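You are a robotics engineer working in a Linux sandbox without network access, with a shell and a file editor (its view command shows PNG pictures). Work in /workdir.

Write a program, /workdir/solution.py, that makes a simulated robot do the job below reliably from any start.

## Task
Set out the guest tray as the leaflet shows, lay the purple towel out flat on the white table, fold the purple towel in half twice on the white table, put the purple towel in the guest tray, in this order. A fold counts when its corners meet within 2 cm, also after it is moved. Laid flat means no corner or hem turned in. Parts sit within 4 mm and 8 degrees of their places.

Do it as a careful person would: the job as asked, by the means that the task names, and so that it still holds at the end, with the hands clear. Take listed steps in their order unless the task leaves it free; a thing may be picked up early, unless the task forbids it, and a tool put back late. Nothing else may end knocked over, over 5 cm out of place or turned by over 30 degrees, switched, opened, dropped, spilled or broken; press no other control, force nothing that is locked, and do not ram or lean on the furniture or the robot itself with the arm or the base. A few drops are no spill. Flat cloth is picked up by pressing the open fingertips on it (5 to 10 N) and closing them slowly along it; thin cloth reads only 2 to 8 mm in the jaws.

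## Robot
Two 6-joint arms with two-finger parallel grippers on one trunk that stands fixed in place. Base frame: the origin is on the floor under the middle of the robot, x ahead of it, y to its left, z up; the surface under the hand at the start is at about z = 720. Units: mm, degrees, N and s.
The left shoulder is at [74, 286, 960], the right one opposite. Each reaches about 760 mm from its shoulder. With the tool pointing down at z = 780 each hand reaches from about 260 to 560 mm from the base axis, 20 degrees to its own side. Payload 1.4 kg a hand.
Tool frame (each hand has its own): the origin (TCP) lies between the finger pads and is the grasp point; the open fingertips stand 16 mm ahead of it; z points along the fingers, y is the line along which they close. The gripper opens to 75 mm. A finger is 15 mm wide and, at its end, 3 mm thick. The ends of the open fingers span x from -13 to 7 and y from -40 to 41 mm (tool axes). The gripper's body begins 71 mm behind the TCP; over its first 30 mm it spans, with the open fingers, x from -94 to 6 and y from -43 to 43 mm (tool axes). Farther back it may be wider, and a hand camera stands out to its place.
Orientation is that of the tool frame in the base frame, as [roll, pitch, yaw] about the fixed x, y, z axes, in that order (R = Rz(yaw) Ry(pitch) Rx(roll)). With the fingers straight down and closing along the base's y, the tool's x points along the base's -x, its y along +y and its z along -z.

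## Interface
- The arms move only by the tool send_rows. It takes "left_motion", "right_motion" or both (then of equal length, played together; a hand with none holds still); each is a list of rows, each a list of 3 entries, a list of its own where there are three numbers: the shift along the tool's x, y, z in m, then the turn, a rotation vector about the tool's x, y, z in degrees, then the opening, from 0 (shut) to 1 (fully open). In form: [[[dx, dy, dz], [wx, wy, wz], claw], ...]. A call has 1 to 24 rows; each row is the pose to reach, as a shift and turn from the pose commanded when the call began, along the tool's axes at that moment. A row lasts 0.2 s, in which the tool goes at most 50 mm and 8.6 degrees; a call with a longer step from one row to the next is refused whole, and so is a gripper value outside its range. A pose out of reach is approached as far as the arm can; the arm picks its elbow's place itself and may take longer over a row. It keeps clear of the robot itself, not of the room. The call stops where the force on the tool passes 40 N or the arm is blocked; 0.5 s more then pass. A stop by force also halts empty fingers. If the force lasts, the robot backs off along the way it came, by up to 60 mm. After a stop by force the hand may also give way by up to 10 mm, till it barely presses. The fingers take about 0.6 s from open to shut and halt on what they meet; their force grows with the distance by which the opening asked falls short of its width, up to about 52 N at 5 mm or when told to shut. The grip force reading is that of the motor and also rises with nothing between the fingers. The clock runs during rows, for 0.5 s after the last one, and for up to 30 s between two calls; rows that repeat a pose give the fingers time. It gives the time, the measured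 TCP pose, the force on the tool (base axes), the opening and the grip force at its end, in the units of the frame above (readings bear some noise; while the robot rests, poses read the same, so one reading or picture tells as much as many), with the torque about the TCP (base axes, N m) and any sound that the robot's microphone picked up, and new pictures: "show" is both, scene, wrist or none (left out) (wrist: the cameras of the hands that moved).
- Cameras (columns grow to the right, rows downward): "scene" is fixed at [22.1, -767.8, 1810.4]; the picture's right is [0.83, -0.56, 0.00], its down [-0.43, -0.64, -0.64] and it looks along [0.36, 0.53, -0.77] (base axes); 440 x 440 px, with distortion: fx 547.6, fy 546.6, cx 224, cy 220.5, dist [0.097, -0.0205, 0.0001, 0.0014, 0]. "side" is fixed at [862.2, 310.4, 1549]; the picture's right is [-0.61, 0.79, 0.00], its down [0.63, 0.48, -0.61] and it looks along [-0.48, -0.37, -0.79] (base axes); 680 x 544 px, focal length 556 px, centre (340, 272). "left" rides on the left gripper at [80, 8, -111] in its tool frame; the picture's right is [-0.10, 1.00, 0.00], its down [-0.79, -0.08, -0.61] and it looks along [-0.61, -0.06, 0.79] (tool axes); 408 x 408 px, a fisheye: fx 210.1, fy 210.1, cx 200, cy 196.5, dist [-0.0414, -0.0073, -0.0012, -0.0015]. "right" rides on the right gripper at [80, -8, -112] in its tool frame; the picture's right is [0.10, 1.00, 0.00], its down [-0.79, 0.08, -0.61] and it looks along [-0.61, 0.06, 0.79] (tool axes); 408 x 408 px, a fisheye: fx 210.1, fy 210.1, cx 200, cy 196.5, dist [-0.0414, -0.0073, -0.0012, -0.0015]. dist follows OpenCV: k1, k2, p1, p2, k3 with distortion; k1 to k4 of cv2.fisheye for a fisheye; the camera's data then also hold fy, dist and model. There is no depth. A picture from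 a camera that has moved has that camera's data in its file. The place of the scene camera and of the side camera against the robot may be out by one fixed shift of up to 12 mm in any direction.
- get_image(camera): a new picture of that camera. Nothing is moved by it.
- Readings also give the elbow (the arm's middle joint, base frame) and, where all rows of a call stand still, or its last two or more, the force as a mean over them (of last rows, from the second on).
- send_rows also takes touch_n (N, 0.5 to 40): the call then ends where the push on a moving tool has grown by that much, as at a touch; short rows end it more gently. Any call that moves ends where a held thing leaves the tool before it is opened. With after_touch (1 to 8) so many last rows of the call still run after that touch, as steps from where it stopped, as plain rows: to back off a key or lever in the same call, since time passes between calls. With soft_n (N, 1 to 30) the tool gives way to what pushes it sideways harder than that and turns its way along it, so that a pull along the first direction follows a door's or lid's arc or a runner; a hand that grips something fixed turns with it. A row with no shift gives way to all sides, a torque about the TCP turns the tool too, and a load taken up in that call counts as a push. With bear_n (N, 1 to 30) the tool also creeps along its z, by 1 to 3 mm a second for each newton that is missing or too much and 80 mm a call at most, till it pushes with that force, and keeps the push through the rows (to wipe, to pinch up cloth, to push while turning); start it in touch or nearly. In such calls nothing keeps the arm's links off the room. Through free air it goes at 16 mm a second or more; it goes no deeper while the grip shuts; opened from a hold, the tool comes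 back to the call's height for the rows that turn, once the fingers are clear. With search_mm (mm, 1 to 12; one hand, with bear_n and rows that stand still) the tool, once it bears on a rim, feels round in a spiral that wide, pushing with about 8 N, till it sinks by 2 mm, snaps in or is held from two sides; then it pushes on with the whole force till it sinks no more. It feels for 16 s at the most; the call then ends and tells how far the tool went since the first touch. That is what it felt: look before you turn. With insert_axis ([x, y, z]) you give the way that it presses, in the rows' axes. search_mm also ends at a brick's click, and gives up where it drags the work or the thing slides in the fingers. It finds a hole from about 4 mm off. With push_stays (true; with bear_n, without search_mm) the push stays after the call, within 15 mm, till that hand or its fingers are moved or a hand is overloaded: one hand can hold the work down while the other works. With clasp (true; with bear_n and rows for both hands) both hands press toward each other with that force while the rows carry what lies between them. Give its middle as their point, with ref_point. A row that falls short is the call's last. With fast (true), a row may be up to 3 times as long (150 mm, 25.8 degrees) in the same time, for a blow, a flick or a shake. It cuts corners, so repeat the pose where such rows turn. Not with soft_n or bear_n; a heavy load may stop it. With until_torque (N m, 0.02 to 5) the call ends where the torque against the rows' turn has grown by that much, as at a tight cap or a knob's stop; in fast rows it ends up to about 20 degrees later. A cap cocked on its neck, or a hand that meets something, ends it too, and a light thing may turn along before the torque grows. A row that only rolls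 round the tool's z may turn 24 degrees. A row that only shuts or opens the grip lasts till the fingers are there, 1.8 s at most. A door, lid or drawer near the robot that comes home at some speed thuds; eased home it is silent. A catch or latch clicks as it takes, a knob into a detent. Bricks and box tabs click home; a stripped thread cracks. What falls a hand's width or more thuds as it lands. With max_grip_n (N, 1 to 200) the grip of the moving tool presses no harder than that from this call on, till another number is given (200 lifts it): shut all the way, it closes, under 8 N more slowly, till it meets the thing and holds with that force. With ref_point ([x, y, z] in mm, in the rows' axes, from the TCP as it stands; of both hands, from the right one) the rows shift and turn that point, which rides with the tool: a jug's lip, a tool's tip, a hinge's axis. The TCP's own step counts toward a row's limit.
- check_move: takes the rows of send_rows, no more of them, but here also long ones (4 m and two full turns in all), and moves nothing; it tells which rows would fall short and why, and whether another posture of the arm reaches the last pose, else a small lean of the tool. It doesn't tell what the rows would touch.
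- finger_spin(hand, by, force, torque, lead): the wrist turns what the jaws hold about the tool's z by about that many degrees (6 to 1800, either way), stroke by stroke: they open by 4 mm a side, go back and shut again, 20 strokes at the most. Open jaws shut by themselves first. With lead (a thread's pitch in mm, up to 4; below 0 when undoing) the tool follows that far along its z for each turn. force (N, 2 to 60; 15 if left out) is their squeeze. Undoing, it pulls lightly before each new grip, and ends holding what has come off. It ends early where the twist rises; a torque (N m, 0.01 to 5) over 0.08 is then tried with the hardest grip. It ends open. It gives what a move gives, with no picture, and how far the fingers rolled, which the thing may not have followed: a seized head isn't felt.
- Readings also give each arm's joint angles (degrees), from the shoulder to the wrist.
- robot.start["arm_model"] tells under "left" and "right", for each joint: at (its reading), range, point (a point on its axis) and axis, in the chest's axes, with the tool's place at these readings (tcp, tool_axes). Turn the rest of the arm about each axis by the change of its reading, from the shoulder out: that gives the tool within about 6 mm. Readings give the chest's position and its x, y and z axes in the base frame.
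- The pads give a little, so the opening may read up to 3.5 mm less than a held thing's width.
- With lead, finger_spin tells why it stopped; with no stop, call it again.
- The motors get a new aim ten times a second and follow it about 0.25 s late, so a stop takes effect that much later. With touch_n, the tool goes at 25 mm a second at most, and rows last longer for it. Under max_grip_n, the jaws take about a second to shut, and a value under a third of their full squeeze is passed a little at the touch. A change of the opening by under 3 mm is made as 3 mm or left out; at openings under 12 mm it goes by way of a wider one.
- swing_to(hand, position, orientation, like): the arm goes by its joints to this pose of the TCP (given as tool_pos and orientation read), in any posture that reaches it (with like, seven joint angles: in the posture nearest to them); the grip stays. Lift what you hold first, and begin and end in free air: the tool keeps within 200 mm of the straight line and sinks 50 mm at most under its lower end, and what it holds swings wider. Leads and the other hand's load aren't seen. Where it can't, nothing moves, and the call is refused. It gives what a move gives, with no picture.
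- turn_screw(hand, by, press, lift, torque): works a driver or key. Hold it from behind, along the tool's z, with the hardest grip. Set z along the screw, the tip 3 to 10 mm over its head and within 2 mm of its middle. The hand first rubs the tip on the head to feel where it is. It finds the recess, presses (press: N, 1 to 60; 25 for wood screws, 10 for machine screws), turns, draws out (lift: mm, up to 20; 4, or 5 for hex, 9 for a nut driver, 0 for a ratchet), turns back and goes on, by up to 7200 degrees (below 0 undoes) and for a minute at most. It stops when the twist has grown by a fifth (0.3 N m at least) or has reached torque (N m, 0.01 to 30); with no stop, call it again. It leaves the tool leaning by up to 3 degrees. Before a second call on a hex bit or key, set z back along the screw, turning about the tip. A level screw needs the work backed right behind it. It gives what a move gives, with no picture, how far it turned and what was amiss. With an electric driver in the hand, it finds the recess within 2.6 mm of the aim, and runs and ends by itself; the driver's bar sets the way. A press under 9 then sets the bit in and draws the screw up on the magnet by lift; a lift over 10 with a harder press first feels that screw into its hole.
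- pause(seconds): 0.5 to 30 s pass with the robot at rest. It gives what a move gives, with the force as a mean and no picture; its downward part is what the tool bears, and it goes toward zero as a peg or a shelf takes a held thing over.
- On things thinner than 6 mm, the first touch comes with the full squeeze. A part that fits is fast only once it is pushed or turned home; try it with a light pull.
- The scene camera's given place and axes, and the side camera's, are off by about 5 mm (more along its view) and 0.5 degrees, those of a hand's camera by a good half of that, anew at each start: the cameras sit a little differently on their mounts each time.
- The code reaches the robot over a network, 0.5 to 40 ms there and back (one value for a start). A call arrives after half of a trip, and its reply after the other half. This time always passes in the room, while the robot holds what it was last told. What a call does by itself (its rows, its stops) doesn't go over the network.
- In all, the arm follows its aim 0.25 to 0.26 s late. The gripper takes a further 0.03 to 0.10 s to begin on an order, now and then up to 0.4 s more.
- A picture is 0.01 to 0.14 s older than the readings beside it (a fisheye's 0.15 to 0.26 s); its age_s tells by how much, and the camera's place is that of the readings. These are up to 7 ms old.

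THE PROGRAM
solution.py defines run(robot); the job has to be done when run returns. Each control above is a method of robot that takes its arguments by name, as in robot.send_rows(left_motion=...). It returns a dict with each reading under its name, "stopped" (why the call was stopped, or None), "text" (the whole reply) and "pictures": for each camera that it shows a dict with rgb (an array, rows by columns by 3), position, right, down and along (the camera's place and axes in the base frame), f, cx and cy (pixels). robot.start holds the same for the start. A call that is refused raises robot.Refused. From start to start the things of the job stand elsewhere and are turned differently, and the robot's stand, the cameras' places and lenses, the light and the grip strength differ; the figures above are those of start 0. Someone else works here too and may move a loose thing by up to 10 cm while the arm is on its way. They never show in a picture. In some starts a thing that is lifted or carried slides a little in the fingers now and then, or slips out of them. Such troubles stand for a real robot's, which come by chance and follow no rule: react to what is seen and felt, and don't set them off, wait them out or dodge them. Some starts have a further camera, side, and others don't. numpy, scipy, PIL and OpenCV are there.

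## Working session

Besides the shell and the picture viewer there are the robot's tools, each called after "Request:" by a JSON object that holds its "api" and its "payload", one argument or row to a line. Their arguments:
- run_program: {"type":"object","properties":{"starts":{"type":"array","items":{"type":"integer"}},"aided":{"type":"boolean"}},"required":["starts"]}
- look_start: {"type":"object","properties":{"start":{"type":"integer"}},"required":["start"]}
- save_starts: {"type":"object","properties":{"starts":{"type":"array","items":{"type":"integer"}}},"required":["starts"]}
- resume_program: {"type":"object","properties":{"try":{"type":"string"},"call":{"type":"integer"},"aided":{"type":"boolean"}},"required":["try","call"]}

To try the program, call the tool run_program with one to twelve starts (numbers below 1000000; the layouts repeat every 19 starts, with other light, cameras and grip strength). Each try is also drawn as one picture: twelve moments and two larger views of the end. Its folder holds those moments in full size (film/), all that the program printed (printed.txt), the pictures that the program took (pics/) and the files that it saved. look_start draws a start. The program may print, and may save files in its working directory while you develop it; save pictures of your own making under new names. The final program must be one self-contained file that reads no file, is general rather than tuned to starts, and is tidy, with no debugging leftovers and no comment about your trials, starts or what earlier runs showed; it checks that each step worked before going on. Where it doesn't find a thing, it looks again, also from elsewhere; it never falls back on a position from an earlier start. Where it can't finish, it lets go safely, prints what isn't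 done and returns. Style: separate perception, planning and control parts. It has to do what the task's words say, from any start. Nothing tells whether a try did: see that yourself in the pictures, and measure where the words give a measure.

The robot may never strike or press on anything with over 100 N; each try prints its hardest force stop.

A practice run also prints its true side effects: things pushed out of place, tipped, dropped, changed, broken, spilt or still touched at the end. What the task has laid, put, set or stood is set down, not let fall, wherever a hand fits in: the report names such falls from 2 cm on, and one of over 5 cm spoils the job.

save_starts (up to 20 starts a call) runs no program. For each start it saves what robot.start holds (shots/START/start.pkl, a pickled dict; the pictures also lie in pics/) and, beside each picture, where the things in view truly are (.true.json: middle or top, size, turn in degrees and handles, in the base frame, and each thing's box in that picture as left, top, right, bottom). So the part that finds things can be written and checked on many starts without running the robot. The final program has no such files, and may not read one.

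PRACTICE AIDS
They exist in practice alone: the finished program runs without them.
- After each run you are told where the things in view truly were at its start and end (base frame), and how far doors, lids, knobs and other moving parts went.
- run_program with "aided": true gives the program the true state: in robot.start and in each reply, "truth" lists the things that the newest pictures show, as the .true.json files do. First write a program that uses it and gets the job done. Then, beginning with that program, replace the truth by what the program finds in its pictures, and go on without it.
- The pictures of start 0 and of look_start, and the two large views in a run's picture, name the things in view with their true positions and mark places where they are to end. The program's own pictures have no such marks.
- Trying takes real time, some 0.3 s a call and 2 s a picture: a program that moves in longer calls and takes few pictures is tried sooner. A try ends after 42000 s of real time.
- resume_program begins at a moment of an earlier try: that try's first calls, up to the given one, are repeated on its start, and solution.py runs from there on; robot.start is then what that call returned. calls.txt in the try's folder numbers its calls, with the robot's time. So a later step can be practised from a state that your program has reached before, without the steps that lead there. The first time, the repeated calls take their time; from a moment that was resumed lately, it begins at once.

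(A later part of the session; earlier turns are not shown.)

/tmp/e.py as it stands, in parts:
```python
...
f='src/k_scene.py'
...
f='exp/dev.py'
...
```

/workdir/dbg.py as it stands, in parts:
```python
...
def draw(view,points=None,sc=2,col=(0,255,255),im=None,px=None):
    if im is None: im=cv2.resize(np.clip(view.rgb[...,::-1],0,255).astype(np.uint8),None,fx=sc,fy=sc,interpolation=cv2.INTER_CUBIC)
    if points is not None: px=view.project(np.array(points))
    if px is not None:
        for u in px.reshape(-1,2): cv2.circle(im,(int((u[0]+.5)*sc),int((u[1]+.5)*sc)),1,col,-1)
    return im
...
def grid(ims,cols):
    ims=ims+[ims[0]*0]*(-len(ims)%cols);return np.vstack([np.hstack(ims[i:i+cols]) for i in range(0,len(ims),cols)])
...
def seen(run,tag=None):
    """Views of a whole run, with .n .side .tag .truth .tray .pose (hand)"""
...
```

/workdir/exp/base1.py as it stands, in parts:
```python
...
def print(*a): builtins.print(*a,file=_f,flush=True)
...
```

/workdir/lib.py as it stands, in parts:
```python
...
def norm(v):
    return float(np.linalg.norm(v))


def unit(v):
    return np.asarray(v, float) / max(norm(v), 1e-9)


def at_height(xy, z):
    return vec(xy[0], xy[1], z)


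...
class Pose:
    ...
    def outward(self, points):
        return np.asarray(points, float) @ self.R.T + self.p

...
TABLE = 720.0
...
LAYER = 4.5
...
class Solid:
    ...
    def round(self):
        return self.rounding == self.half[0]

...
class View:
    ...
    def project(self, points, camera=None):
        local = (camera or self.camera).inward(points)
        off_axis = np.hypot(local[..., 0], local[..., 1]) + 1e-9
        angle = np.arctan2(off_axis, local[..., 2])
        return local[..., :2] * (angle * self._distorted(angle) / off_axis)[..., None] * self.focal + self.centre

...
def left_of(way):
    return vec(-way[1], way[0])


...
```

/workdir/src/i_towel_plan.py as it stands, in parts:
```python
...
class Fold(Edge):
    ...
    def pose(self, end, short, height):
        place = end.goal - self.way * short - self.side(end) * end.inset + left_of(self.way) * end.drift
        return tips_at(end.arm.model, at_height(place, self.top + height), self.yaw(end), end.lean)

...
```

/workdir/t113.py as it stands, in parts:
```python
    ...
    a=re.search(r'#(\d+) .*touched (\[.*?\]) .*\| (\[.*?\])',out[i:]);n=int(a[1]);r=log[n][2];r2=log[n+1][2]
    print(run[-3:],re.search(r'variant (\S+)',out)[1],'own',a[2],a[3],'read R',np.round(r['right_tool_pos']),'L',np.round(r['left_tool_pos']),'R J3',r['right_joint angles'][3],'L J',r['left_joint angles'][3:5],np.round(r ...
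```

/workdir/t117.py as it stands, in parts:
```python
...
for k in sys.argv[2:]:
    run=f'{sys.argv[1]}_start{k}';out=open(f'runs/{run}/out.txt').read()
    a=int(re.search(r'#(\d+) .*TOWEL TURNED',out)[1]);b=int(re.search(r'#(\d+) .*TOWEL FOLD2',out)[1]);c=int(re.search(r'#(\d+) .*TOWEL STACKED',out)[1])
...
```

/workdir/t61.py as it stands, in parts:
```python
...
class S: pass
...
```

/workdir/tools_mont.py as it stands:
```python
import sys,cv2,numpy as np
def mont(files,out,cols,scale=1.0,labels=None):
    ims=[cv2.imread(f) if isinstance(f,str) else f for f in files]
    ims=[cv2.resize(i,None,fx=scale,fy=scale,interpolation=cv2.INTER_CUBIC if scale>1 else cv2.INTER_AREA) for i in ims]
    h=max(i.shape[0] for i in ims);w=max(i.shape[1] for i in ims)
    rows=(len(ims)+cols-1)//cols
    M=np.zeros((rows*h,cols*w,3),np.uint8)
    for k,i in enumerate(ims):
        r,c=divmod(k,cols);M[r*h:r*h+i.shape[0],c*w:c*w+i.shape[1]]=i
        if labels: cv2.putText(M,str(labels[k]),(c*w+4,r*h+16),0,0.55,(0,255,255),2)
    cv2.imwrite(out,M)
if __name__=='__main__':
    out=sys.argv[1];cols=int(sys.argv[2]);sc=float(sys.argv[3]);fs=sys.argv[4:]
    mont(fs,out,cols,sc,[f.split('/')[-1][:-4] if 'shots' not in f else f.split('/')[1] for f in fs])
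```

View /workdir/tmp/a.png

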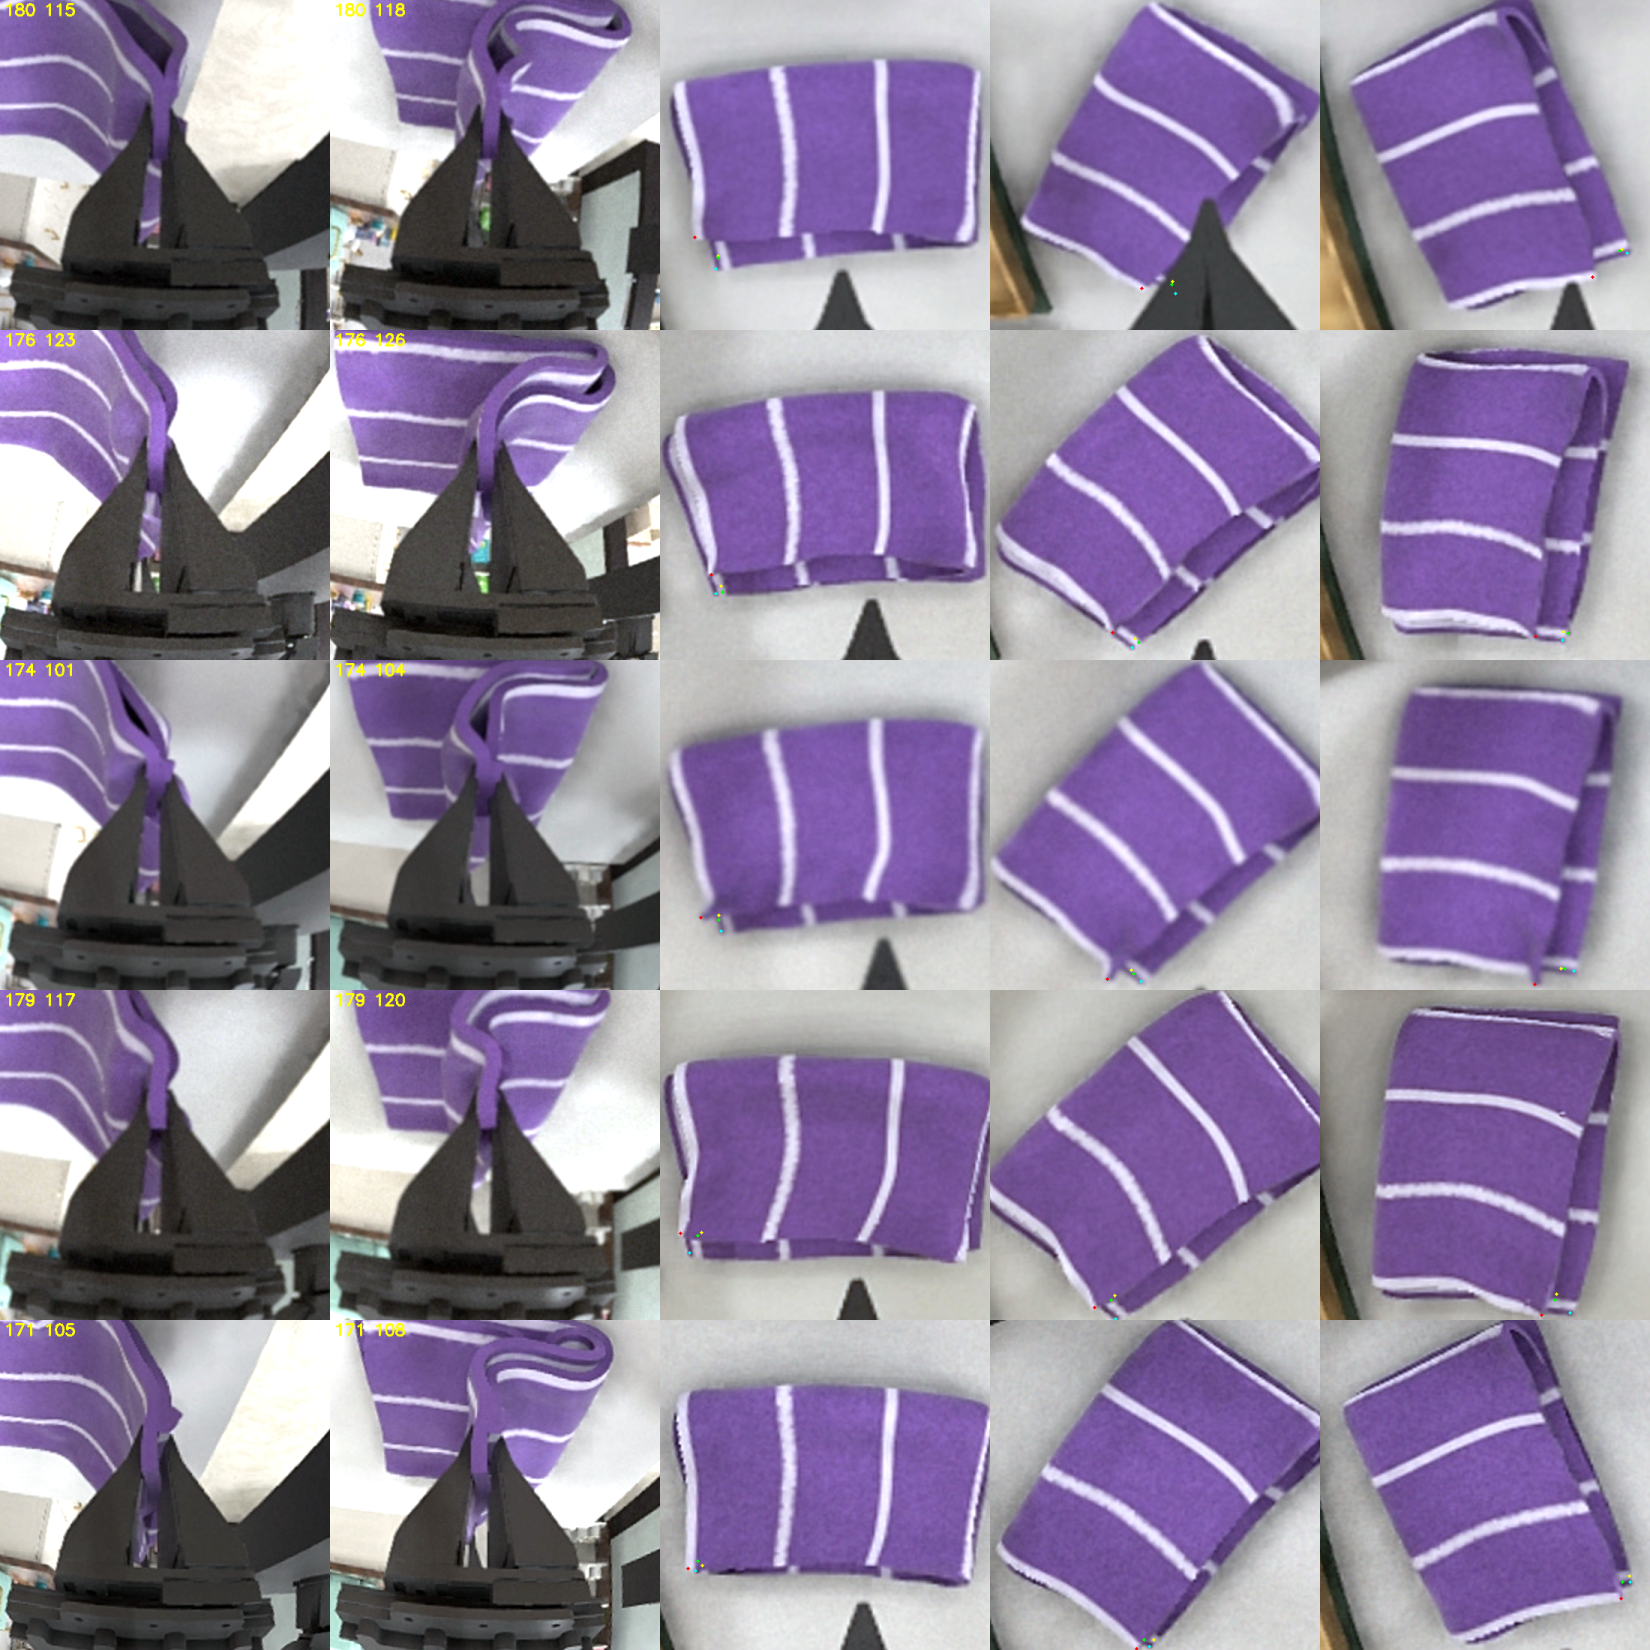

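```bash
cd /workdir && sed -n '60,100p' dbg.py; cat > t118.py <<'E'
from dbg import *
import sys,re,glob
rows=[]
for run0 in sys.argv[1:]:
  for d in sorted(glob.glob(f'runs/{run0}_start*')):
    run=d[5:];out=open(f'{d}/out.txt').read()
    a=re.search(r'#(\d+) .*TOWEL TURNED (\[\[.*?\]\])',out);b=re.search(r'#(\d+) .*TOWEL FOLD2 (\[\[.*?\]\])',out)
    if not b: continue
    T=np.array(eval(a[2]),float);F=np.array(eval(b[2]),float);S=out[a.start():b.start()].split('\n')
    V=[v for v in seen(run) if int(a[1])<v.n<=int(b[1]) and v.side=='right'];v=V[-1]
    C=np.array(v.truth['purple towel']['own_corners']);H=v.hand
    loc=(C-H.outward((0,0,16)))@H.R
    way=(T[1]-T[0])[:2];way/=np.linalg.norm(way);b0=(T[3]-T[0])[:2]@way;u0=-(T[3]-T[0])[:2]@left_of(way)
    P=[l for l in S if 'pinched' in l];w=[float(re.findall(r'\] (\S+) \|',l)[0]) for l in P]
    ip=next(i for i,l in enumerate(S) if 'pinched' in l);vec_=lambda l:[np.array(eval(x),float) for x in re.findall(r'(?<![\[,])\[-?\d+,-?\d+,-?\d+\]',l)]
    p0=vec_(S[ip-1]);rel=p0[0][:2]-T[0,:2]
    vv=F[:,0]-F[1,0];top=float(re.search(r'top (\S+)',out[b.start():])[1])
    print(run[:3],run[-3:],'b %2.0f u %2.0f in %2.0f bite %2.0f z %.0f F %2.0f'%(b0,u0,rel@left_of(way),rel@way+31,p0[0][2],p0[1][2]),'w',w,'c0',loc[0].round().astype(int),'c3',loc[3].round().astype(int),'| c0 %3.0f c3 %3.0f S %2.0f top %.0f'%(vv[0],vv[3],vv[3]-vv[0]+b0,top))
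E
python t118.py 045 046 047
```

```text
    log=logs(run);T=pickle.load(open(f'/workdir/runs/{run}/tags.pkl','rb'));out=[];W=[]
    for n,(tag,name,cp,cR,mp,mR,op,hp,hR,tray,truth) in T.items():
        if (tags and tag not in tags) or (names and name not in names): continue
        v=View(log[n][2]['pictures']['right'],Pose(cp,cR),Pose(mp,mR),op,W);v.tag,v.name,v.truth,v.n,v.tray,v.run=tag,name,truth,n,on_floor(tray),run;out.append(v)
    return out
def true_pose(v,name):
    t=v.truth[NAMES[name]];return on_floor(t['centre'],t['yaw']+90,t['foot_top_z'][0])
def grid(ims,cols):
    ims=ims+[ims[0]*0]*(-len(ims)%cols);return np.vstack([np.hstack(ims[i:i+cols]) for i in range(0,len(ims),cols)])
class Sc:
    def __init__(s,v): s.tray=v.tray;s.board=v.tray@on_floor(BOARD_MIDDLE);s.bay_taken=False
def true_parts(v):
    parts=leaflet_parts()
    for p in parts: p.pose=true_pose(v,p.name)
    return parts
def outline(v,part,pose,im=None,col=(0,255,255),sc=2):
    return draw(v,pose.outward(silhouette(part.shape,pose.inward(v.camera.p),3/210)[0]),sc=sc,im=im,col=col)
def seen(run,tag=None):
    """Views of a whole run, with .n .side .tag .truth .tray .pose (hand)"""
    log=logs(run);f=open(f'/workdir/runs/{run}/views.pkl','rb');out=[];W={'left':[],'right':[]}
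    while True:
        try: d=pickle.load(f)
        except Exception: return out
        if tag and tag not in d['tag']: continue
        v=View(log[d['n']][2]['pictures'][d['side']],Pose(*d['camera']),Pose(*d['mount']),d['opening'],W[d['side']])
        v.n,v.side,v.tag,v.truth,v.tray,v.pose,v.run=d['n'],d['side'],d['tag'],d['truth'],Pose(*d['tray']),Pose(*d['hand']),run;out.append(v)
045 171 b 31 u  9 in 26 bite 45 z 732 F  9 w [7.5] c0 [  6   5 -17] c3 [ 20   0 -20] | c0  -9 c3  -8 S 32 top 759
045 172 b 26 u  0 in 22 bite 40 z 729 F 12 w [6.9] c0 [16  7 -5] c3 [ 12   0 -20] | c0 -13 c3 -16 S 23 top 762
045 173 b 28 u -0 in 25 bite 40 z 730 F 11 w [8.7] c0 [  1   3 -11] c3 [  2   1 -17] | c0  -4 c3   7 S 39 top 760
045 174 b 33 u  5 in 24 bite 41 z 729 F 10 w [5.8] c0 [ -4   1 -10] c3 [ 15   6 -19] | c0  -4 c3 -17 S 20 top 762
045 175 b 32 u  4 in 26 bite 39 z 730 F 13 w [8.7] c0 [-3  0 -9] c3 [ 20  -6 -17] | c0 -13 c3 -20 S 25 top 758
045 176 b 30 u -3 in 21 bite 41 z 727 F 13 w [6.1, 6.1] c0 [ -1   3 -14] c3 [  8   2 -20] | c0 -22 c3  -9 S 43 top 758
045 177 b 36 u  6 in 25 bite 40 z 730 F 12 w [8.6] c0 [ 11   5 -17] c3 [24 -7 -9] | c0 -12 c3 -27 S 21 top 757
045 178 b 23 u -1 in 23 bite 40 z 727 F 13 w [8.4] c0 [16  7 -8] c3 [ 10  -1 -21] | c0   0 c3  -4 S 19 top 760
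045 179 b 32 u  4 in 22 bite 39 z 728 F 11 w [6.8] c0 [-9  0 -5] c3 [ 13   3 -19] | c0  -4 c3   6 S 42 top 756
045 180 b 35 u  7 in 25 bite 43 z 730 F  7 w [7.7] c0 [-4  2 -9] c3 [ 16   8 -18] | c0  -6 c3  10 S 51 top 760
045 182 b 29 u  0 in 24 bite 39 z 728 F 14 w [8.6] c0 [ -3   1 -16] c3 [ 10   2 -19] | c0  -8 c3   3 S 40 top 755
046 171 b  4 u  4 in 30 bite 42 z 732 F 11 w [11.2] c0 [ 22  15 -12] c3 [ 19  14 -26] | c0 -15 c3   2 S 21 top 761
046 172 b  6 u  2 in 22 bite 40 z 730 F 11 w [7.8] c0 [15  7 -6] c3 [  7   1 -37] | c0 -10 c3   5 S 21 top 765
046 173 b 10 u -3 in 25 bite 39 z 729 F 12 w [8.3] c0 [ 15   6 -12] c3 [ -7   1 -24] | c0   0 c3  21 S 31 top 765
046 174 b  9 u -4 in 25 bite 41 z 730 F 12 w [8.5] c0 [ 17   6 -12] c3 [ -7   1 -24] | c0  -3 c3  24 S 36 top 763
046 175 b  8 u -4 in 25 bite 39 z 730 F 11 w [7.8] c0 [20  6 -6] c3 [  6   1 -34] | c0  -9 c3   6 S 23 top 764
046 176 b  7 u -5 in 22 bite 41 z 727 F 15 w [7.5] c0 [20  6 -4] c3 [  4   1 -31] | c0  -9 c3   4 S 20 top 760
046 177 b  6 u -3 in 25 bite 38 z 730 F 10 w [8.2] c0 [20  8 -5] c3 [  6   1 -34] | c0  -7 c3   1 S 14 top 760
046 178 b  4 u -2 in 23 bite 39 z 728 F 10 w [6.6] c0 [16  6 -6] c3 [  2   3 -35] | c0  -4 c3   9 S 17 top 762
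046 179 b  5 u -4 in 24 bite 36 z 728 F 12 w [6.1] c0 [  4   4 -16] c3 [ -5   2 -24] | c0  -1 c3  29 S 35 top 759
046 180 b  4 u  0 in 20 bite 40 z 729 F 10 w [6.3] c0 [17  8 -5] c3 [  4   5 -34] | c0  -8 c3  10 S 22 top 761
046 181 b  7 u -7 in 22 bite 40 z 726 F 14 w [7.4, 7.4] c0 [ 13   6 -11] c3 [ 10   3 -21] | c0 -12 c3   8 S 27 top 762
046 182 b  8 u -1 in 22 bite 39 z 729 F 11 w [8.6] c0 [  6   3 -13] c3 [ -6   1 -26] | c0 -13 c3   4 S 25 top 761
047 171 b  5 u -1 in 27 bite 40 z 732 F 10 w [8.5] c0 [22  9 -6] c3 [ 10   1 -36] | c0 -10 c3  -2 S 13 top 759
047 172 b 12 u  1 in 21 bite 39 z 729 F 11 w [5.0, 6.2] c0 [ -1   3 -14] c3 [-12   2 -26] | c0  -4 c3  10 S 26 top 761
047 173 b 18 u -0 in 25 bite 40 z 730 F  9 w [6.3] c0 [18  7 -4] c3 [ 10   1 -21] | c0  -9 c3  -7 S 20 top 762
047 174 b 11 u -6 in 25 bite 40 z 730 F 14 w [7.3] c0 [ 17   5 -12] c3 [ -8   1 -21] | c0 -16 c3   9 S 36 top 762
047 175 b 14 u -0 in 25 bite 40 z 731 F 12 w [7.2] c0 [  0   3 -16] c3 [ -2   1 -27] | c0 -14 c3  -1 S 27 top 760
047 176 b  7 u -2 in 20 bite 40 z 727 F 15 w [4.9, 7.2] c0 [  4   4 -17] c3 [ -2   2 -28] | c0 -21 c3   1 S 29 top 760
047 177 b 11 u -3 in 26 bite 38 z 730 F 10 w [8.3] c0 [  4   3 -13] c3 [ -5   2 -26] | c0  -8 c3   9 S 28 top 762
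047 178 b 13 u -2 in 23 bite 40 z 727 F 13 w [6.2] c0 [  3   3 -14] c3 [  5   1 -20] | c0 -10 c3  -6 S 17 top 760
047 179 b 15 u  7 in 22 bite 39 z 728 F 11 w [6.5] c0 [  1   3 -16] c3 [  2   3 -28] | c0  -9 c3  12 S 36 top 757
047 180 b  8 u  1 in 24 bite 39 z 728 F 13 w [7.8] c0 [ 16   8 -10] c3 [ -1   4 -29] | c0 -28 c3   3 S 39 top 766
047 181 b 10 u -5 in 22 bite 41 z 726 F 16 w [7.0, 6.6, 7.0] c0 [  8   6 -11] c3 [  8   3 -20] | c0 -17 c3   8 S 35 top 759
047 182 b 15 u -2 in 22 bite 41 z 729 F 12 w [6.1] c0 [19  4 -4] c3 [ 10  -1 -21] | c0  -2 c3   5 S 22 top 760
```

```bash
cd /workdir && cat > t119.py <<'E'
from dbg import *
import sys,re,glob
vec_=lambda l:[np.array(eval(x),float) for x in re.findall(r'(?<![\[,])\[-?\d+,-?\d+,-?\d+\]',l)]
for run0 in sys.argv[1:]:
  for d in sorted(glob.glob(f'runs/{run0}_start*')):
    out=open(f'{d}/out.txt').read();a=re.search(r'#(\d+) .*TOWEL STACKED (\[\[.*?\]\])',out)
    if not a: continue
    side=float(re.search(r'variant (\S+)',out)[1]);rf=side<25;T=np.array(eval(a[2]),float)
    sv=[l for l in out[:a.start()].split('\n') if 'survey' in l][-1];O=np.array(eval(sv.split('survey ')[1].split(' ')[0]),float);way=unit(O[0]+O[1]-O[2]-O[3]);A=np.array([way,left_of(way)]).T
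    L=out[a.start():].split('\n');first=True
    for i,l in enumerate(L):
        if 'TRIAL' in l: T=np.array(eval(l.split('TRUE ')[1].split(' ')[0]),float);tag=l.split('TRIAL ')[1][0]
        if 'pinched' in l:
            k=0 if rf or l.count('|')==1 else 1;p0=vec_(L[i-1])[2*k:2*k+2];p1=vec_(l)[2*k:2*k+2];w=re.findall(r'\] (\S+) \|',l)[k]
            pe=next((m for m in L[i+1:i+4] if 'peeled' in m),None);o=T[1,:2];f=lambda p:(((p[...,:2]-o)@A).round().astype(int))
            s=f"{d[5:8]} {d[-3:]} {'R' if rf else 'L'} u{f(T)[[2,3,0],0]} v{f(T)[[2,3,0],1]} outline{f(O[1])} tip{f(p0[0])} z{p0[0][2]:.0f} F{p0[1][2]:.0f} >{f(p1[0])} z{p1[0][2]:.0f} F{p1[1][2]:.0f} w{w}"
            if pe: C=np.array(eval(pe.split('TRUE ')[1].split(' ')[0]),float);s+=f" peel {pe.split('peeled ')[1].split(' ')[0]} u{f(C)[[1,2,3,0],0]} z{(C[[1,2,3,0],2]-720).astype(int)}"
            print(re.sub(r'\[ +','[',re.sub(' +',' ',s)))
E
python t119.py 046 047
```

```text
046 171 L u[1 3 6] v[-5 3 -14] outline[-8 2] tip[-25 -39] z726 F10 >[-46 -41] z729 F10 w12.9 peel 0 u[-49 -47 -37 -40] z[56 67 72 79]
046 171 L u[-6 2 1] v[-2 4 -10] outline[2 4] tip[-24 -35] z727 F11 >[-39 -39] z731 F12 w13.3 peel 0 u[-48 -50 -43 -48] z[54 67 74 80]
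046 171 L u[-10 -1 -3] v[2 7 -5] outline[11 3] tip[-11 -36] z727 F10 >[-28 -38] z729 F9 w12.6 peel 0 u[-33 -33 -25 -25] z[48 61 68 85]
046 171 L u[-7 -1 -10] v[4 9 -2] outline[21 1] tip[4 -39] z727 F8 >[-15 -41] z730 F9 w8.2 peel 0 u[-8 -14 -4 -30] z[61 62 68 80]
046 172 L u[-3 -6 -1] v[3 5 -9] outline[-3 -10] tip[-24 -51] z723 F8 >[-43 -51] z725 F10 w12.8 peel 0 u[-31 -32 -32 -42] z[53 67 77 103]
046 172 L u[-8 -13 -11] v[4 9 -3] outline[-3 -7] tip[-23 -46] z723 F8 >[-42 -45] z730 F12 w9.9 peel 0 u[-27 -36 -52 -72] z[64 76 83 95]
046 172 L u[-4 -8 -11] v[4 10 -2] outline[2 -4] tip[-28 -44] z723 F8 >[-45 -44] z726 F9 w12.6 peel 0 u[-35 -36 -49 -71] z[66 77 99 106]
046 172 L u[-3 -4 -7] v[2 5 -4] outline[5 -2] tip[-13 -42] z722 F10 >[-35 -42] z725 F8 w12.3 peel 0 u[-25 -22 -36 -46] z[53 67 87 90]
046 178 L u[-7 -6 -1] v[2 11 -5] outline[-4 -5] tip[-32 -44] z727 F9 >[-51 -46] z729 F11 w11.6 peel 0 u[-39 -52 -48 -50] z[47 65 75 79]
046 178 L u[-15 2 9] v[18 28 16] outline[12 17] tip[-10 -23] z726 F10 >[-30 -23] z726 F9 w11.6 peel 0 u[-29 -20 -10 -18] z[58 61 71 93]
046 178 L u[-9 -6 -4] v[20 26 18] outline[8 14] tip[-10 -25] z725 F8 >[-28 -27] z728 F10 w9.6 peel 0 u[-24 -21 -30 -46] z[62 77 92 97]
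046 178 L u[-9 -7 -7] v[14 21 18] outline[14 9] tip[-4 -31] z725 F8 >[-22 -30] z730 F10 w8.8 peel 0 u[-13 -18 -22 -26] z[64 68 78 90]
046 180 L u[-4 -5 -2] v[0 10 -8] outline[-19 10] tip[-36 -32] z727 F10 >[-58 -32] z730 F10 w12.6 peel 0 u[-56 -52 -41 -45] z[57 67 77 81]
046 180 L u[-4 -4 1] v[4 14 -2] outline[-3 12] tip[-20 -29] z728 F12 >[-37 -31] z731 F11 w13.0 peel 0 u[-43 -46 -34 -39] z[56 63 74 84]
046 180 L u[9 13 14] v[-5 5 -12] outline[0 7] tip[-25 -34] z728 F9 >[-44 -34] z732 F11 w14.8 peel 0 u[-56 -53 -41 -50] z[63 65 68 68]
046 180 L u[4 7 7] v[-3 8 -8] outline[5 5] tip[-12 -36] z728 F8 >[-30 -37] z731 F8 w10.5 peel 0 u[-20 -33 -18 -25] z[54 60 69 79]
046 182 R u[-2 -5 0] v[0 5 -12] outline[-3 -13] tip[-28 -57] z730 F10 >[-43 -52] z733 F10 w13.4
047 171 L u[1 0 4] v[-6 -1 -10] outline[9 -2] tip[-7 -44] z726 F7 >[-28 -43] z729 F8 w7.5 peel 0 u[-13 -26 -37 -44] z[52 64 76 85]
047 172 L u[-3 -4 9] v[4 11 -7] outline[4 -9] tip[-18 -48] z723 F10 >[-37 -50] z724 F9 w14.2 peel 0 u[-21 -26 -33 -41] z[47 56 75 90]
047 173 R u[-2 -2 -1] v[3 -8 -8] outline[4 -8] tip[-12 -52] z730 F9 >[-25 -50] z731 F11 w11.2 peel 0 u[-10 -17 -33 -45] z[34 52 86 94]
047 174 R u[-3 -4 -1] v[2 9 -17] outline[-19 8] tip[-36 -33] z739 F10 >[-43 -31] z736 F10 w7.7 peel 0 u[-27 -31 -29 -57] z[3 13 42 63]
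047 175 R u[0 -1 -5] v[5 0 -13] outline[-16 0] tip[-34 -40] z736 F8 >[-46 -39] z733 F9 w12.9 peel 0 u[-39 -39 -39 -45] z[40 50 60 67]
047 176 R u[-2 2 -3] v[3 1 -20] outline[-1 -1] tip[-17 -45] z730 F12 >[-29 -40] z731 F10 w11.3 peel 0 u[-26 -29 -25 -34] z[54 66 65 98]
047 177 R u[2 -7 -1] v[-1 9 -9] outline[-5 -9] tip[-22 -50] z732 F10 >[-38 -43] z732 F8 w12.0 peel 0 u[-21 -23 -22 -38] z[59 69 81 104]
047 178 L u[-1 -8 -7] v[1 -5 -9] outline[-18 -1] tip[-35 -44] z734 F8 >[-42 -45] z730 F8 w7.2 peel 69 u[-30 -36 -60 -56] z[3 8 56 59]
047 178 L u[-1 -8 -7] v[1 -5 -9] outline[-18 -1] tip[-37 -43] z727 F9 >[-54 -40] z729 F8 w11.0 peel 0 u[-51 -56 -81 -85] z[51 61 61 81]
047 179 R u[2 9 11] v[0 12 -8] outline[-8 12] tip[-23 -27] z732 F7 >[-40 -24] z730 F8 w14.8 peel 0 u[-55 -52 -37 -50] z[53 58 57 54]
047 180 L u[-2 -3 7] v[-1 4 -26] outline[-18 4] tip[-32 -37] z735 F8 >[-44 -37] z731 F8 w7.2 peel 45 u[-36 -41 -70 -61] z[3 9 61 50]
047 180 L u[-2 -3 7] v[-1 4 -26] outline[-18 4] tip[-35 -37] z730 F10 >[-55 -41] z734 F9 w8.6 peel 0 u[-33 -53 -75 -60] z[58 59 66 59]
047 181 R u[1 -9 5] v[5 9 -12] outline[-6 2] tip[-25 -40] z729 F8 >[-40 -37] z732 F9 w11.3 peel 0 u[-35 -34 -43 -43] z[64 82 96 108]
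047 182 R u[-4 0 -2] v[7 5 -1] outline[4 6] tip[-13 -38] z731 F10 >[-28 -34] z733 F10 w9.9 peel 0 u[-23 -28 -35 -42] z[51 84 97 99]
```

```bash
cd /workdir && cat src/f_towel.py; cat > t120.py <<'E'
from dbg import *
import sys,re
ims=[]
for k in sys.argv[2:]:
    run=f'{sys.argv[1]}_start{k}';out=open(f'runs/{run}/out.txt').read();c=int(re.search(r'#(\d+) .*TOWEL STACKED',out)[1])
    v=[v for v in seen(run) if v.n<=c][-1];C=np.array(v.truth['purple towel']['own_corners'])
    sv=[l for l in out.split('TOWEL STACKED')[0].split('\n') if 'survey' in l][-1];O=np.array(eval(sv.split('survey ')[1].split(' ')[0]),float)
    im=draw(v,sc=3);u=v.project(at_height(O.mean(0),740)[None])[0].astype(int)
    for i,p in enumerate(v.project(C)): cv2.circle(im,tuple(((p+.5)*3).astype(int).tolist()),2,[(0,0,255),(0,255,255),(0,255,0),(255,255,0)][i],-1)
    cv2.polylines(im,[((v.project(np.c_[O,np.full(4,TABLE+4*LAYER)])+.5)*3).astype(np.int32)],True,(0,128,255),1)
    im=np.pad(im,((300,300),(300,300),(0,0)))[u[1]*3+40:u[1]*3+560,u[0]*3+40:u[0]*3+560].copy();cv2.putText(im,f'{k} {v.camera.p.round()}',(5,20),0,.6,(0,255,255),2);ims.append(im)
cv2.imwrite('tmp/a.png',np.clip(grid(ims,3)*1.25,0,255).astype(np.uint8))
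E
python t120.py 047 174 178 180 175 171 182; grep -n "^TABLE\|^LAYER\|^STRIPE\|^TOWEL\|^FINGERTIP\|^TRAY_\|^BAY" src/*.py
```

```text
# =============================================================================
# Perception: the towel
# =============================================================================

CLOTH_RIM = 2.5
HEM_BAND = 7.5


def left_of(way):
    return vec(-way[1], way[0])


class Line:
    """A line on the table through `point`; `normal` points off the cloth."""

    def __init__(self, point, normal):
        self.point, self.normal = np.array(point[:2], float), unit(normal)

    def beyond(self, point):
        return float((point[:2] - self.point) @ self.normal)

    def moved(self, distance):
        return Line(self.point + self.normal * distance, self.normal)

    def foot(self, point):
        return point[:2] - self.normal * self.beyond(point)

    def meet(self, other):
        return np.linalg.solve([self.normal, other.normal], [self.normal @ self.point, other.normal @ other.point])


def line_through(found, middle, normal, length):
    """The line through most of these (place along, offset from) a line by `middle`; None if too few agree."""
    if len(found) < 5:
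        return None
    places, shifts = np.array(found).T
    weights = (np.abs(shifts - np.median(shifts)) < 4 + 0.1 * length) * 1.0
    design = np.c_[np.ones(len(places)), places]
    for scale in (6.0, 3.0, 2.0, 2.0):
        shift, slope = np.linalg.solve(design.T @ (design * weights[:, None]) + np.diag([1e-6, 150.0]), design.T @ (weights * shifts))
        weights = 1 / (1 + ((shifts - shift - slope * places) / scale) ** 2) ** 2
    if weights.sum() < 3.5:
        return None
    return Line(middle + normal * (shift + 0.25), normal - slope * left_of(normal))


class ClothSight:
    """What a few pictures show of the purple cloth, asked for by places in the world."""

    def __init__(self, *views):
        self.views = views
        self.layers = []
        for view in views:
            purple = np.clip(view.saturation / 0.3 - 0.5, 0, 1) * view.coloured(268, 27, 0.0, 25)
            self.layers.append(np.dstack([purple, view.unknown()]).astype(np.float32))

    def purple(self, places, z):
        """From 0 to 1 at each place, as the nearest camera that sees it has it; nan where none does."""
        points = np.concatenate([places, np.full(places.shape[:-1] + (1,), z)], axis=-1)
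        result, nearest = np.full(places.shape[:-1], np.nan), np.full(places.shape[:-1], np.inf)
        for view, layers in zip(self.views, self.layers):
            values = sample(layers, view.project(points))
            distance = np.linalg.norm(points - view.camera.p, axis=-1)
            better = (values[..., 1] < 0.1) & (distance < nearest)
            result[better], nearest[better] = values[..., 0][better], distance[better]
        return result

    def _across(self, middle, normal, length, z, offsets):
        """Pairs of a place along the line through `middle` and the purple at these offsets from it."""
        along = np.arange(-length / 2, length / 2 + 1, 3.0)
        return zip(along, self.purple(middle + along[:, None, None] * left_of(normal) + offsets[None, :, None] * normal, z))

    def border(self, middle, normal, length, z, reach=20.0, outermost=False):
        """The line near `middle` where the purple ends toward `normal`; None if it isn't seen."""
        offsets, found = np.arange(-reach - 10, reach + 4, 0.5), []
        for place, profile in self._across(middle, normal, length, z, offsets):
            ends = [k for k in np.flatnonzero((profile[:-1] > 0.5) & (profile[1:] <= 0.5))
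                    if 20 <= k < len(offsets) - 6 and (profile[k - 20:k] > 0.5).all() and (profile[k + 1:k + 6] <= 0.5).all()]
            if ends:
                found.append((place, offsets[ends].max() if outermost else min(offsets[ends], key=abs)))
        return line_through(found, middle, normal, length)

    def base(self, middle, normal, length, reach):
        """Where the cloth meets the table, seen from beyond that edge: its cut side is purple even at a hem."""
        offsets, found = np.arange(-reach, reach + 4, 0.5), []
        for place, profile in self._across(middle, normal, length, TABLE + 1, offsets):
            last = np.flatnonzero(profile > 0.15).max(initial=-1)
            if 0 <= last < len(offsets) - 5 and not np.isnan(profile[last:last + 5]).any():
                found.append((place, offsets[last]))
        return line_through(found, middle, normal, length)

    def edge(self, middle, normal, length, z, reach=20.0, hem=False):
        """An outer edge of the cloth. At a hem a white band lies beyond the purple."""
        if hem and all(Line(middle, normal).beyond(view.camera.p) > 50 for view in self.views):
            return self.base(middle, normal, length, max(reach, 20.0))
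        line = self.border(middle, normal, length, z, reach, outermost=not hem)
        return line and line.moved(HEM_BAND if hem else -CLOTH_RIM)

    def stripe(self, middle, normal, length, z, reach=28.0):
        near = self.border(middle - normal * STRIPE_WIDTH / 2, normal, length, z, reach)
        far = near and self.border(near.point + near.normal * STRIPE_WIDTH, -near.normal, length, z, 7.0)
        return far and Line((near.point + far.point) / 2, near.normal - far.normal)

    def corner(self, guess, way, side, z, reach, hems):
        """Where the edges that face `way` and `side` meet near the guess; None unless both are seen."""
        lines = [Line(guess, way), Line(guess, side)]
        for search in (reach, 8.0):
            for k in (1, 0):
                own, other = lines[k], lines[1 - k]
                middle = own.foot(own.meet(other) - other.normal * 45)
                lines[k] = self.edge(middle, own.normal, 66.0, z, search, hems[k])
                if lines[k] is None:
                    return None
        return lines[0].meet(lines[1])


class Outline:
    """The towel as it lies: its corners far right, far left, near left and near right, and the area it covers.

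    `hems` tells whether the stripes run along its far edge, and whether along its right one.
    """

    def __init__(self, corners, area, hems):
        self.corners, self.area, self.hems = np.array(corners), area, hems
        self.far_right, self.far_left, self.near_left, self.near_right = self.corners
        self.middle = self.corners.mean(axis=0)
        self.ahead = unit(self.far_right + self.far_left - self.near_left - self.near_right)
        self.left = left_of(self.ahead)
        self.half = vec(self.ahead @ (self.far_right + self.far_left - 2 * self.middle),
                        self.left @ (self.far_left + self.near_left - 2 * self.middle)) / 2
        self.lengths = vec(norm(self.far_right - self.near_right), norm(self.far_left - self.near_left))
        self.widths = vec(norm(self.near_left - self.near_right), norm(self.far_left - self.far_right))


def find_towel(sight, z, near_corner, far_corner):
    """The outline of the largest piece of purple cloth between these bounds; None unless it is seen well."""
    cell = 2.0
    places = np.stack(np.meshgrid(*[np.arange(low, high, cell) for low, high in zip(near_corner, far_corner)],
                                  indexing="ij"), axis=-1)
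    purple = sight.purple(places, z)
    cloth = cv2.morphologyEx((purple > 0.5).astype(np.uint8), cv2.MORPH_OPEN, np.ones((3, 3)))
    cloth = ndimage.binary_fill_holes(cv2.morphologyEx(cloth, cv2.MORPH_CLOSE, np.ones((11, 11)), borderValue=0))
    labels, count = ndimage.label(cloth)
    if count == 0:
        return None
    cloth = labels == 1 + np.argmax(np.bincount(labels.ravel())[1:])
    around = ndimage.binary_dilation(cloth, iterations=3) & ~cloth
    if cloth.sum() * cell ** 2 < 12000 or np.isnan(purple[around]).mean() > 0.25:
        return None
    slopes = np.array(np.gradient(cv2.GaussianBlur(np.nan_to_num(purple, nan=1.0), (0, 0), 1.5)))
    across_stripes = np.sum((slopes[0] + 1j * slopes[1])[ndimage.binary_erosion(cloth, iterations=6)] ** 2)
    grain = np.angle(across_stripes, deg=True) / 2
    ahead, hems = direction(wrap(grain, 90.0)), (abs(grain) < 45, abs(grain) >= 45)
    points, corners = places[cloth], []
    for end, flank in ((1, -1), (1, 1), (-1, 1), (-1, -1)):
        way, side = ahead * end, left_of(ahead) * flank
        rough = points[np.argmax(points @ (way + side))]
        fine = sight.corner(rough, way, side, z, 14.0, hems)
        corners.append(fine if fine is not None and norm(fine - rough) < 14 else rough)
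    return Outline(corners, cloth.sum() * cell ** 2, hems)
src/b_shapes.py:7:TABLE = 720.0
src/b_shapes.py:9:TRAY_FLOOR = 734.0
src/b_shapes.py:10:TRAY_TOP = 754.0
src/b_shapes.py:13:TRAY_HALF = vec(134.0, 153.0)
src/b_shapes.py:14:TRAY_WALL = 6.0
src/b_shapes.py:20:BAY = vec(0.0, 57.0)
src/b_shapes.py:21:BAY_HALF = vec(128.0, 90.0)
src/b_shapes.py:27:FINGERTIP = 16.0
src/b_shapes.py:34:TOWEL_LENGTH = 410.0
src/b_shapes.py:35:TOWEL_WIDTH = 270.0
src/b_shapes.py:36:STRIPE_PITCH = TOWEL_LENGTH / 6
src/b_shapes.py:37:STRIPE_WIDTH = 8.0
src/b_shapes.py:38:LAYER = 4.5
```

View /workdir/tmp/a.png

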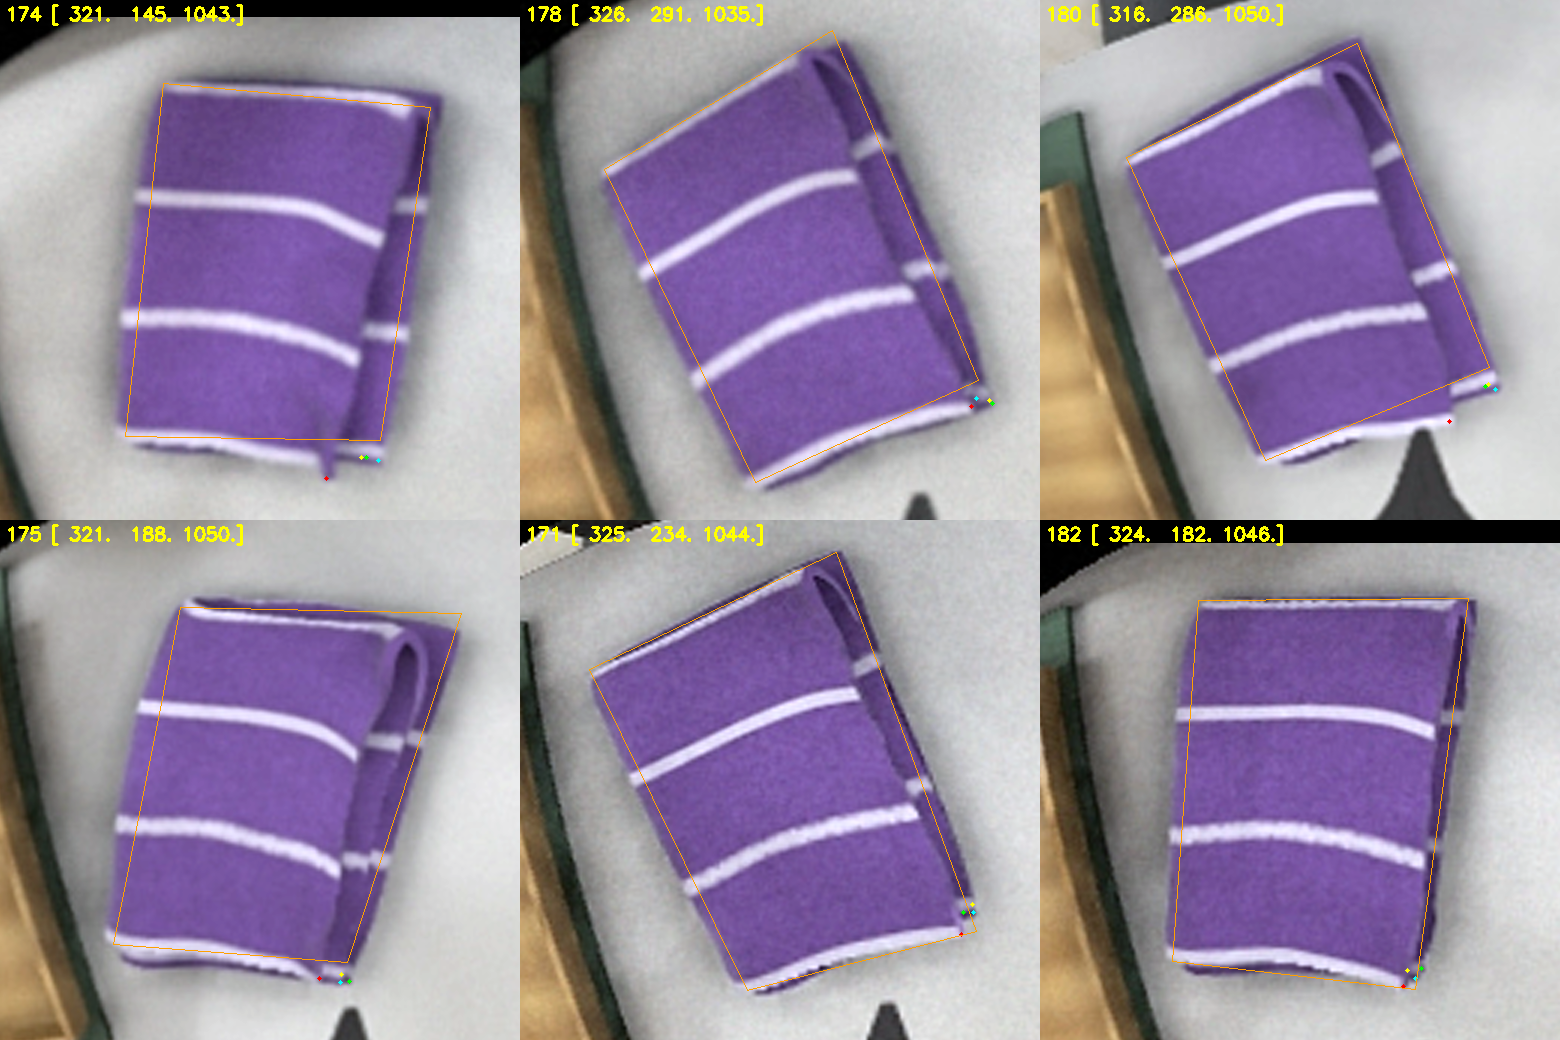

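```bash
cd /workdir && cat > t121.py <<'E'
from dbg import *
import sys,re,glob
R=[]
for run0 in sys.argv[1:]:
  for d in sorted(glob.glob(f'runs/{run0}_start*')):
    run=d[5:];out=open(f'{d}/out.txt').read()
    a=re.search(r'#(\d+) .*TOWEL FLAT',out);b=re.search(r'#(\d+) .*TOWEL FOLD1 (\[\[.*?\]\])',out)
    if not b: continue
    F=np.array(eval(b[2]),float);S=out[a.start():b.start()].split('\n');A=[v for v in seen(run) if int(a[1])<v.n<=int(b[1])]
    v=[v for v in A if v.side=='right'][-1];l=[w for w in A if w.side=='left' and w.n==v.n+1][0];C=np.array(v.truth['purple towel']['own_corners'])
    left=unit((C[1]-C[0])[:2]);tip=v.pose.outward((0,0,16));lt=l.pose.outward((0,0,16))
    g=[m for m in S if ' goal ' in m][-2];est=g.split(' goal ')[1].split(' ');est=np.array(eval(est[1] if est[1]!='None' else est[0]),float)
    low=np.array(eval(re.findall(r'\[.*?\]',[m for m in S if ' low ' in m][0])[0]))
    w=re.findall(r'\] (\S+) \|',[m for m in S if 'pinched' in m][-1])
    drift={'046':9,'047':16}[run0];bb=(F[3]-F[0])[:2]@unit((F[1]-F[0])[:2])
    row=[bb-drift,(tip-C[3])[:2]@left,(C[3]-tip)[2],(est-C[0,:2])@left,low[1],(C[2]-C[3])[:2]@left,(C[1]-C[0])[:2]@left,(F[2]-F[1])[:2]@left,(C[2]-lt)[:2]@left,float(w[0]),F[3,2]-F[0,2]];R.append(row)
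    print(run[:3],run[-3:],'b-drift %3.0f | inhand %2.0f z %3.0f goalerr %2.0f low %2.0f hemspan %.0f base %.0f Lres %2.0f Linhand %2.0f w %.1f z %.0f'%tuple(row))
R=np.array(R);print(np.corrcoef(R.T)[0].round(2),R.std(0))
for cols in ([1],[3],[1,3],[1,3,4],[1,2,3,4],[1,3,4,7]):
    X=np.c_[np.ones(len(R)),R[:,cols]];c=np.linalg.lstsq(X,R[:,0],rcond=None)[0];print(cols,c.round(2),(R[:,0]-X@c).std().round(1))
E
python t121.py 046 047
cat > t122.py <<'E'
from dbg import *
import sys,re
ims=[]
for k in (171,172,178,180):
    run=f'046_start{k}';out=open(f'runs/{run}/out.txt').read()
    for m in list(re.finditer(r'#(\d+) .*TRIAL',out))[1:3]:
        v=[v for v in seen(run) if v.n==int(m[1])][0];C=np.array(v.truth['purple towel']['own_corners']);im=draw(v,sc=2)
        for i,p in enumerate(v.project(C)): cv2.circle(im,tuple(((p+.5)*2).astype(int).tolist()),2,[(0,0,255),(0,255,255),(0,255,0),(255,255,0)][i],-1)
        ims.append(im[170:570,200:600]);print(v.camera.p-C[1])
cv2.imwrite('tmp/a.png',np.clip(grid(ims,4)*1.25,0,255).astype(np.uint8))
E
python t122.py
```

```text
046 171 b-drift  -4 | inhand 24 z -13 goalerr -0 low -1 hemspan 244 base 269 Lres -12 Linhand 16 w 7.8 z 15
046 172 b-drift  -2 | inhand 24 z  -9 goalerr -4 low  0 hemspan 246 base 270 Lres  0 Linhand 13 w 8.6 z 14
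046 173 b-drift   3 | inhand 23 z  -6 goalerr -2 low  0 hemspan 237 base 268 Lres -6 Linhand  9 w 4.1 z 11
046 174 b-drift   2 | inhand 26 z  -2 goalerr -1 low  0 hemspan 252 base 269 Lres -4 Linhand 12 w 4.1 z 13
046 175 b-drift  -1 | inhand 19 z -10 goalerr -0 low  1 hemspan 240 base 270 Lres -1 Linhand 13 w 3.9 z 15
046 176 b-drift  -3 | inhand 27 z  -6 goalerr -1 low  0 hemspan 244 base 269 Lres -5 Linhand  7 w 6.4 z 13
046 177 b-drift  -3 | inhand 26 z  -8 goalerr  1 low -1 hemspan 245 base 270 Lres  0 Linhand 15 w 7.4 z 15
046 178 b-drift  -4 | inhand 25 z -12 goalerr -4 low -1 hemspan 242 base 271 Lres -2 Linhand  9 w 4.0 z 13
046 179 b-drift  -4 | inhand 26 z  -5 goalerr -3 low  0 hemspan 246 base 269 Lres -3 Linhand  6 w 4.0 z 12
046 180 b-drift  -6 | inhand 16 z -18 goalerr  1 low  0 hemspan 236 base 269 Lres -2 Linhand 14 w 4.0 z 10
046 181 b-drift  -3 | inhand 24 z  -2 goalerr -3 low  0 hemspan 240 base 269 Lres -2 Linhand  3 w 3.8 z 11
046 182 b-drift  -0 | inhand 25 z  -6 goalerr -0 low -1 hemspan 238 base 269 Lres -4 Linhand  8 w 4.2 z 11
047 171 b-drift -10 | inhand 32 z  -9 goalerr -0 low  1 hemspan 245 base 269 Lres -12 Linhand 15 w 7.1 z 17
047 172 b-drift  -4 | inhand 28 z  -7 goalerr -2 low  0 hemspan 241 base 270 Lres -3 Linhand 14 w 4.3 z 14
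047 173 b-drift   3 | inhand 19 z -11 goalerr -1 low -1 hemspan 229 base 268 Lres -6 Linhand 11 w 4.2 z 9
047 174 b-drift  -5 | inhand 28 z  -2 goalerr -1 low  1 hemspan 239 base 271 Lres -2 Linhand  5 w 8.2 z 13
047 175 b-drift  -2 | inhand 28 z  -8 goalerr -0 low  1 hemspan 242 base 271 Lres -2 Linhand 11 w 4.2 z 15
047 176 b-drift  -8 | inhand 31 z  -1 goalerr -0 low  0 hemspan 237 base 271 Lres -3 Linhand  7 w 7.0 z 16
047 177 b-drift  -4 | inhand 30 z  -5 goalerr  0 low  0 hemspan 240 base 271 Lres -6 Linhand 11 w 7.2 z 15
047 178 b-drift  -0 | inhand 21 z -12 goalerr -4 low  0 hemspan 235 base 270 Lres -6 Linhand 12 w 4.0 z 10
047 179 b-drift  -0 | inhand 26 z  -3 goalerr -1 low -1 hemspan 238 base 270 Lres -5 Linhand  2 w 6.5 z 13
047 180 b-drift  -7 | inhand 15 z -18 goalerr -3 low  0 hemspan 235 base 270 Lres -6 Linhand 13 w 4.0 z 11
047 181 b-drift  -6 | inhand 23 z  -4 goalerr -1 low  0 hemspan 236 base 270 Lres -3 Linhand 10 w 4.2 z 14
047 182 b-drift   0 | inhand 21 z  -9 goalerr -0 low  0 hemspan 229 base 269 Lres -4 Linhand  5 w 4.2 z 13
[ 1.  -0.3  0.1 -0.1 -0.3 -0.2 -0.4  0.1 -0.2 -0.3 -0.5] [3.3 4.2 4.5 1.4 0.6 5.2 0.9 3.  3.8 1.6 2. ]
[1] [ 2.3 -0.2] 3.2
[3] [-3.3 -0.3] 3.2
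[1, 3] [ 1.7 -0.2 -0.2] 3.1
[1, 3, 4] [ 0.9 -0.2 -0.2 -1.4] 3.0
[1, 2, 3, 4] [12.2 -0.5  0.4 -0.2 -1.5] 2.6
[1, 3, 4, 7] [ 1.2 -0.2 -0.2 -1.5  0.1] 3.0
[ -1.1  84.  128.1]
[ -2.8  81.7 127.4]
[ -1.3  74.9 126.8]
[ -2.5  76.8 125.8]
[ -1.6  90.7 125.5]
[  5.5  90.  122.3]
[ -8.   96.6 133.1]
[ -7.9  92.3 131.5]
```

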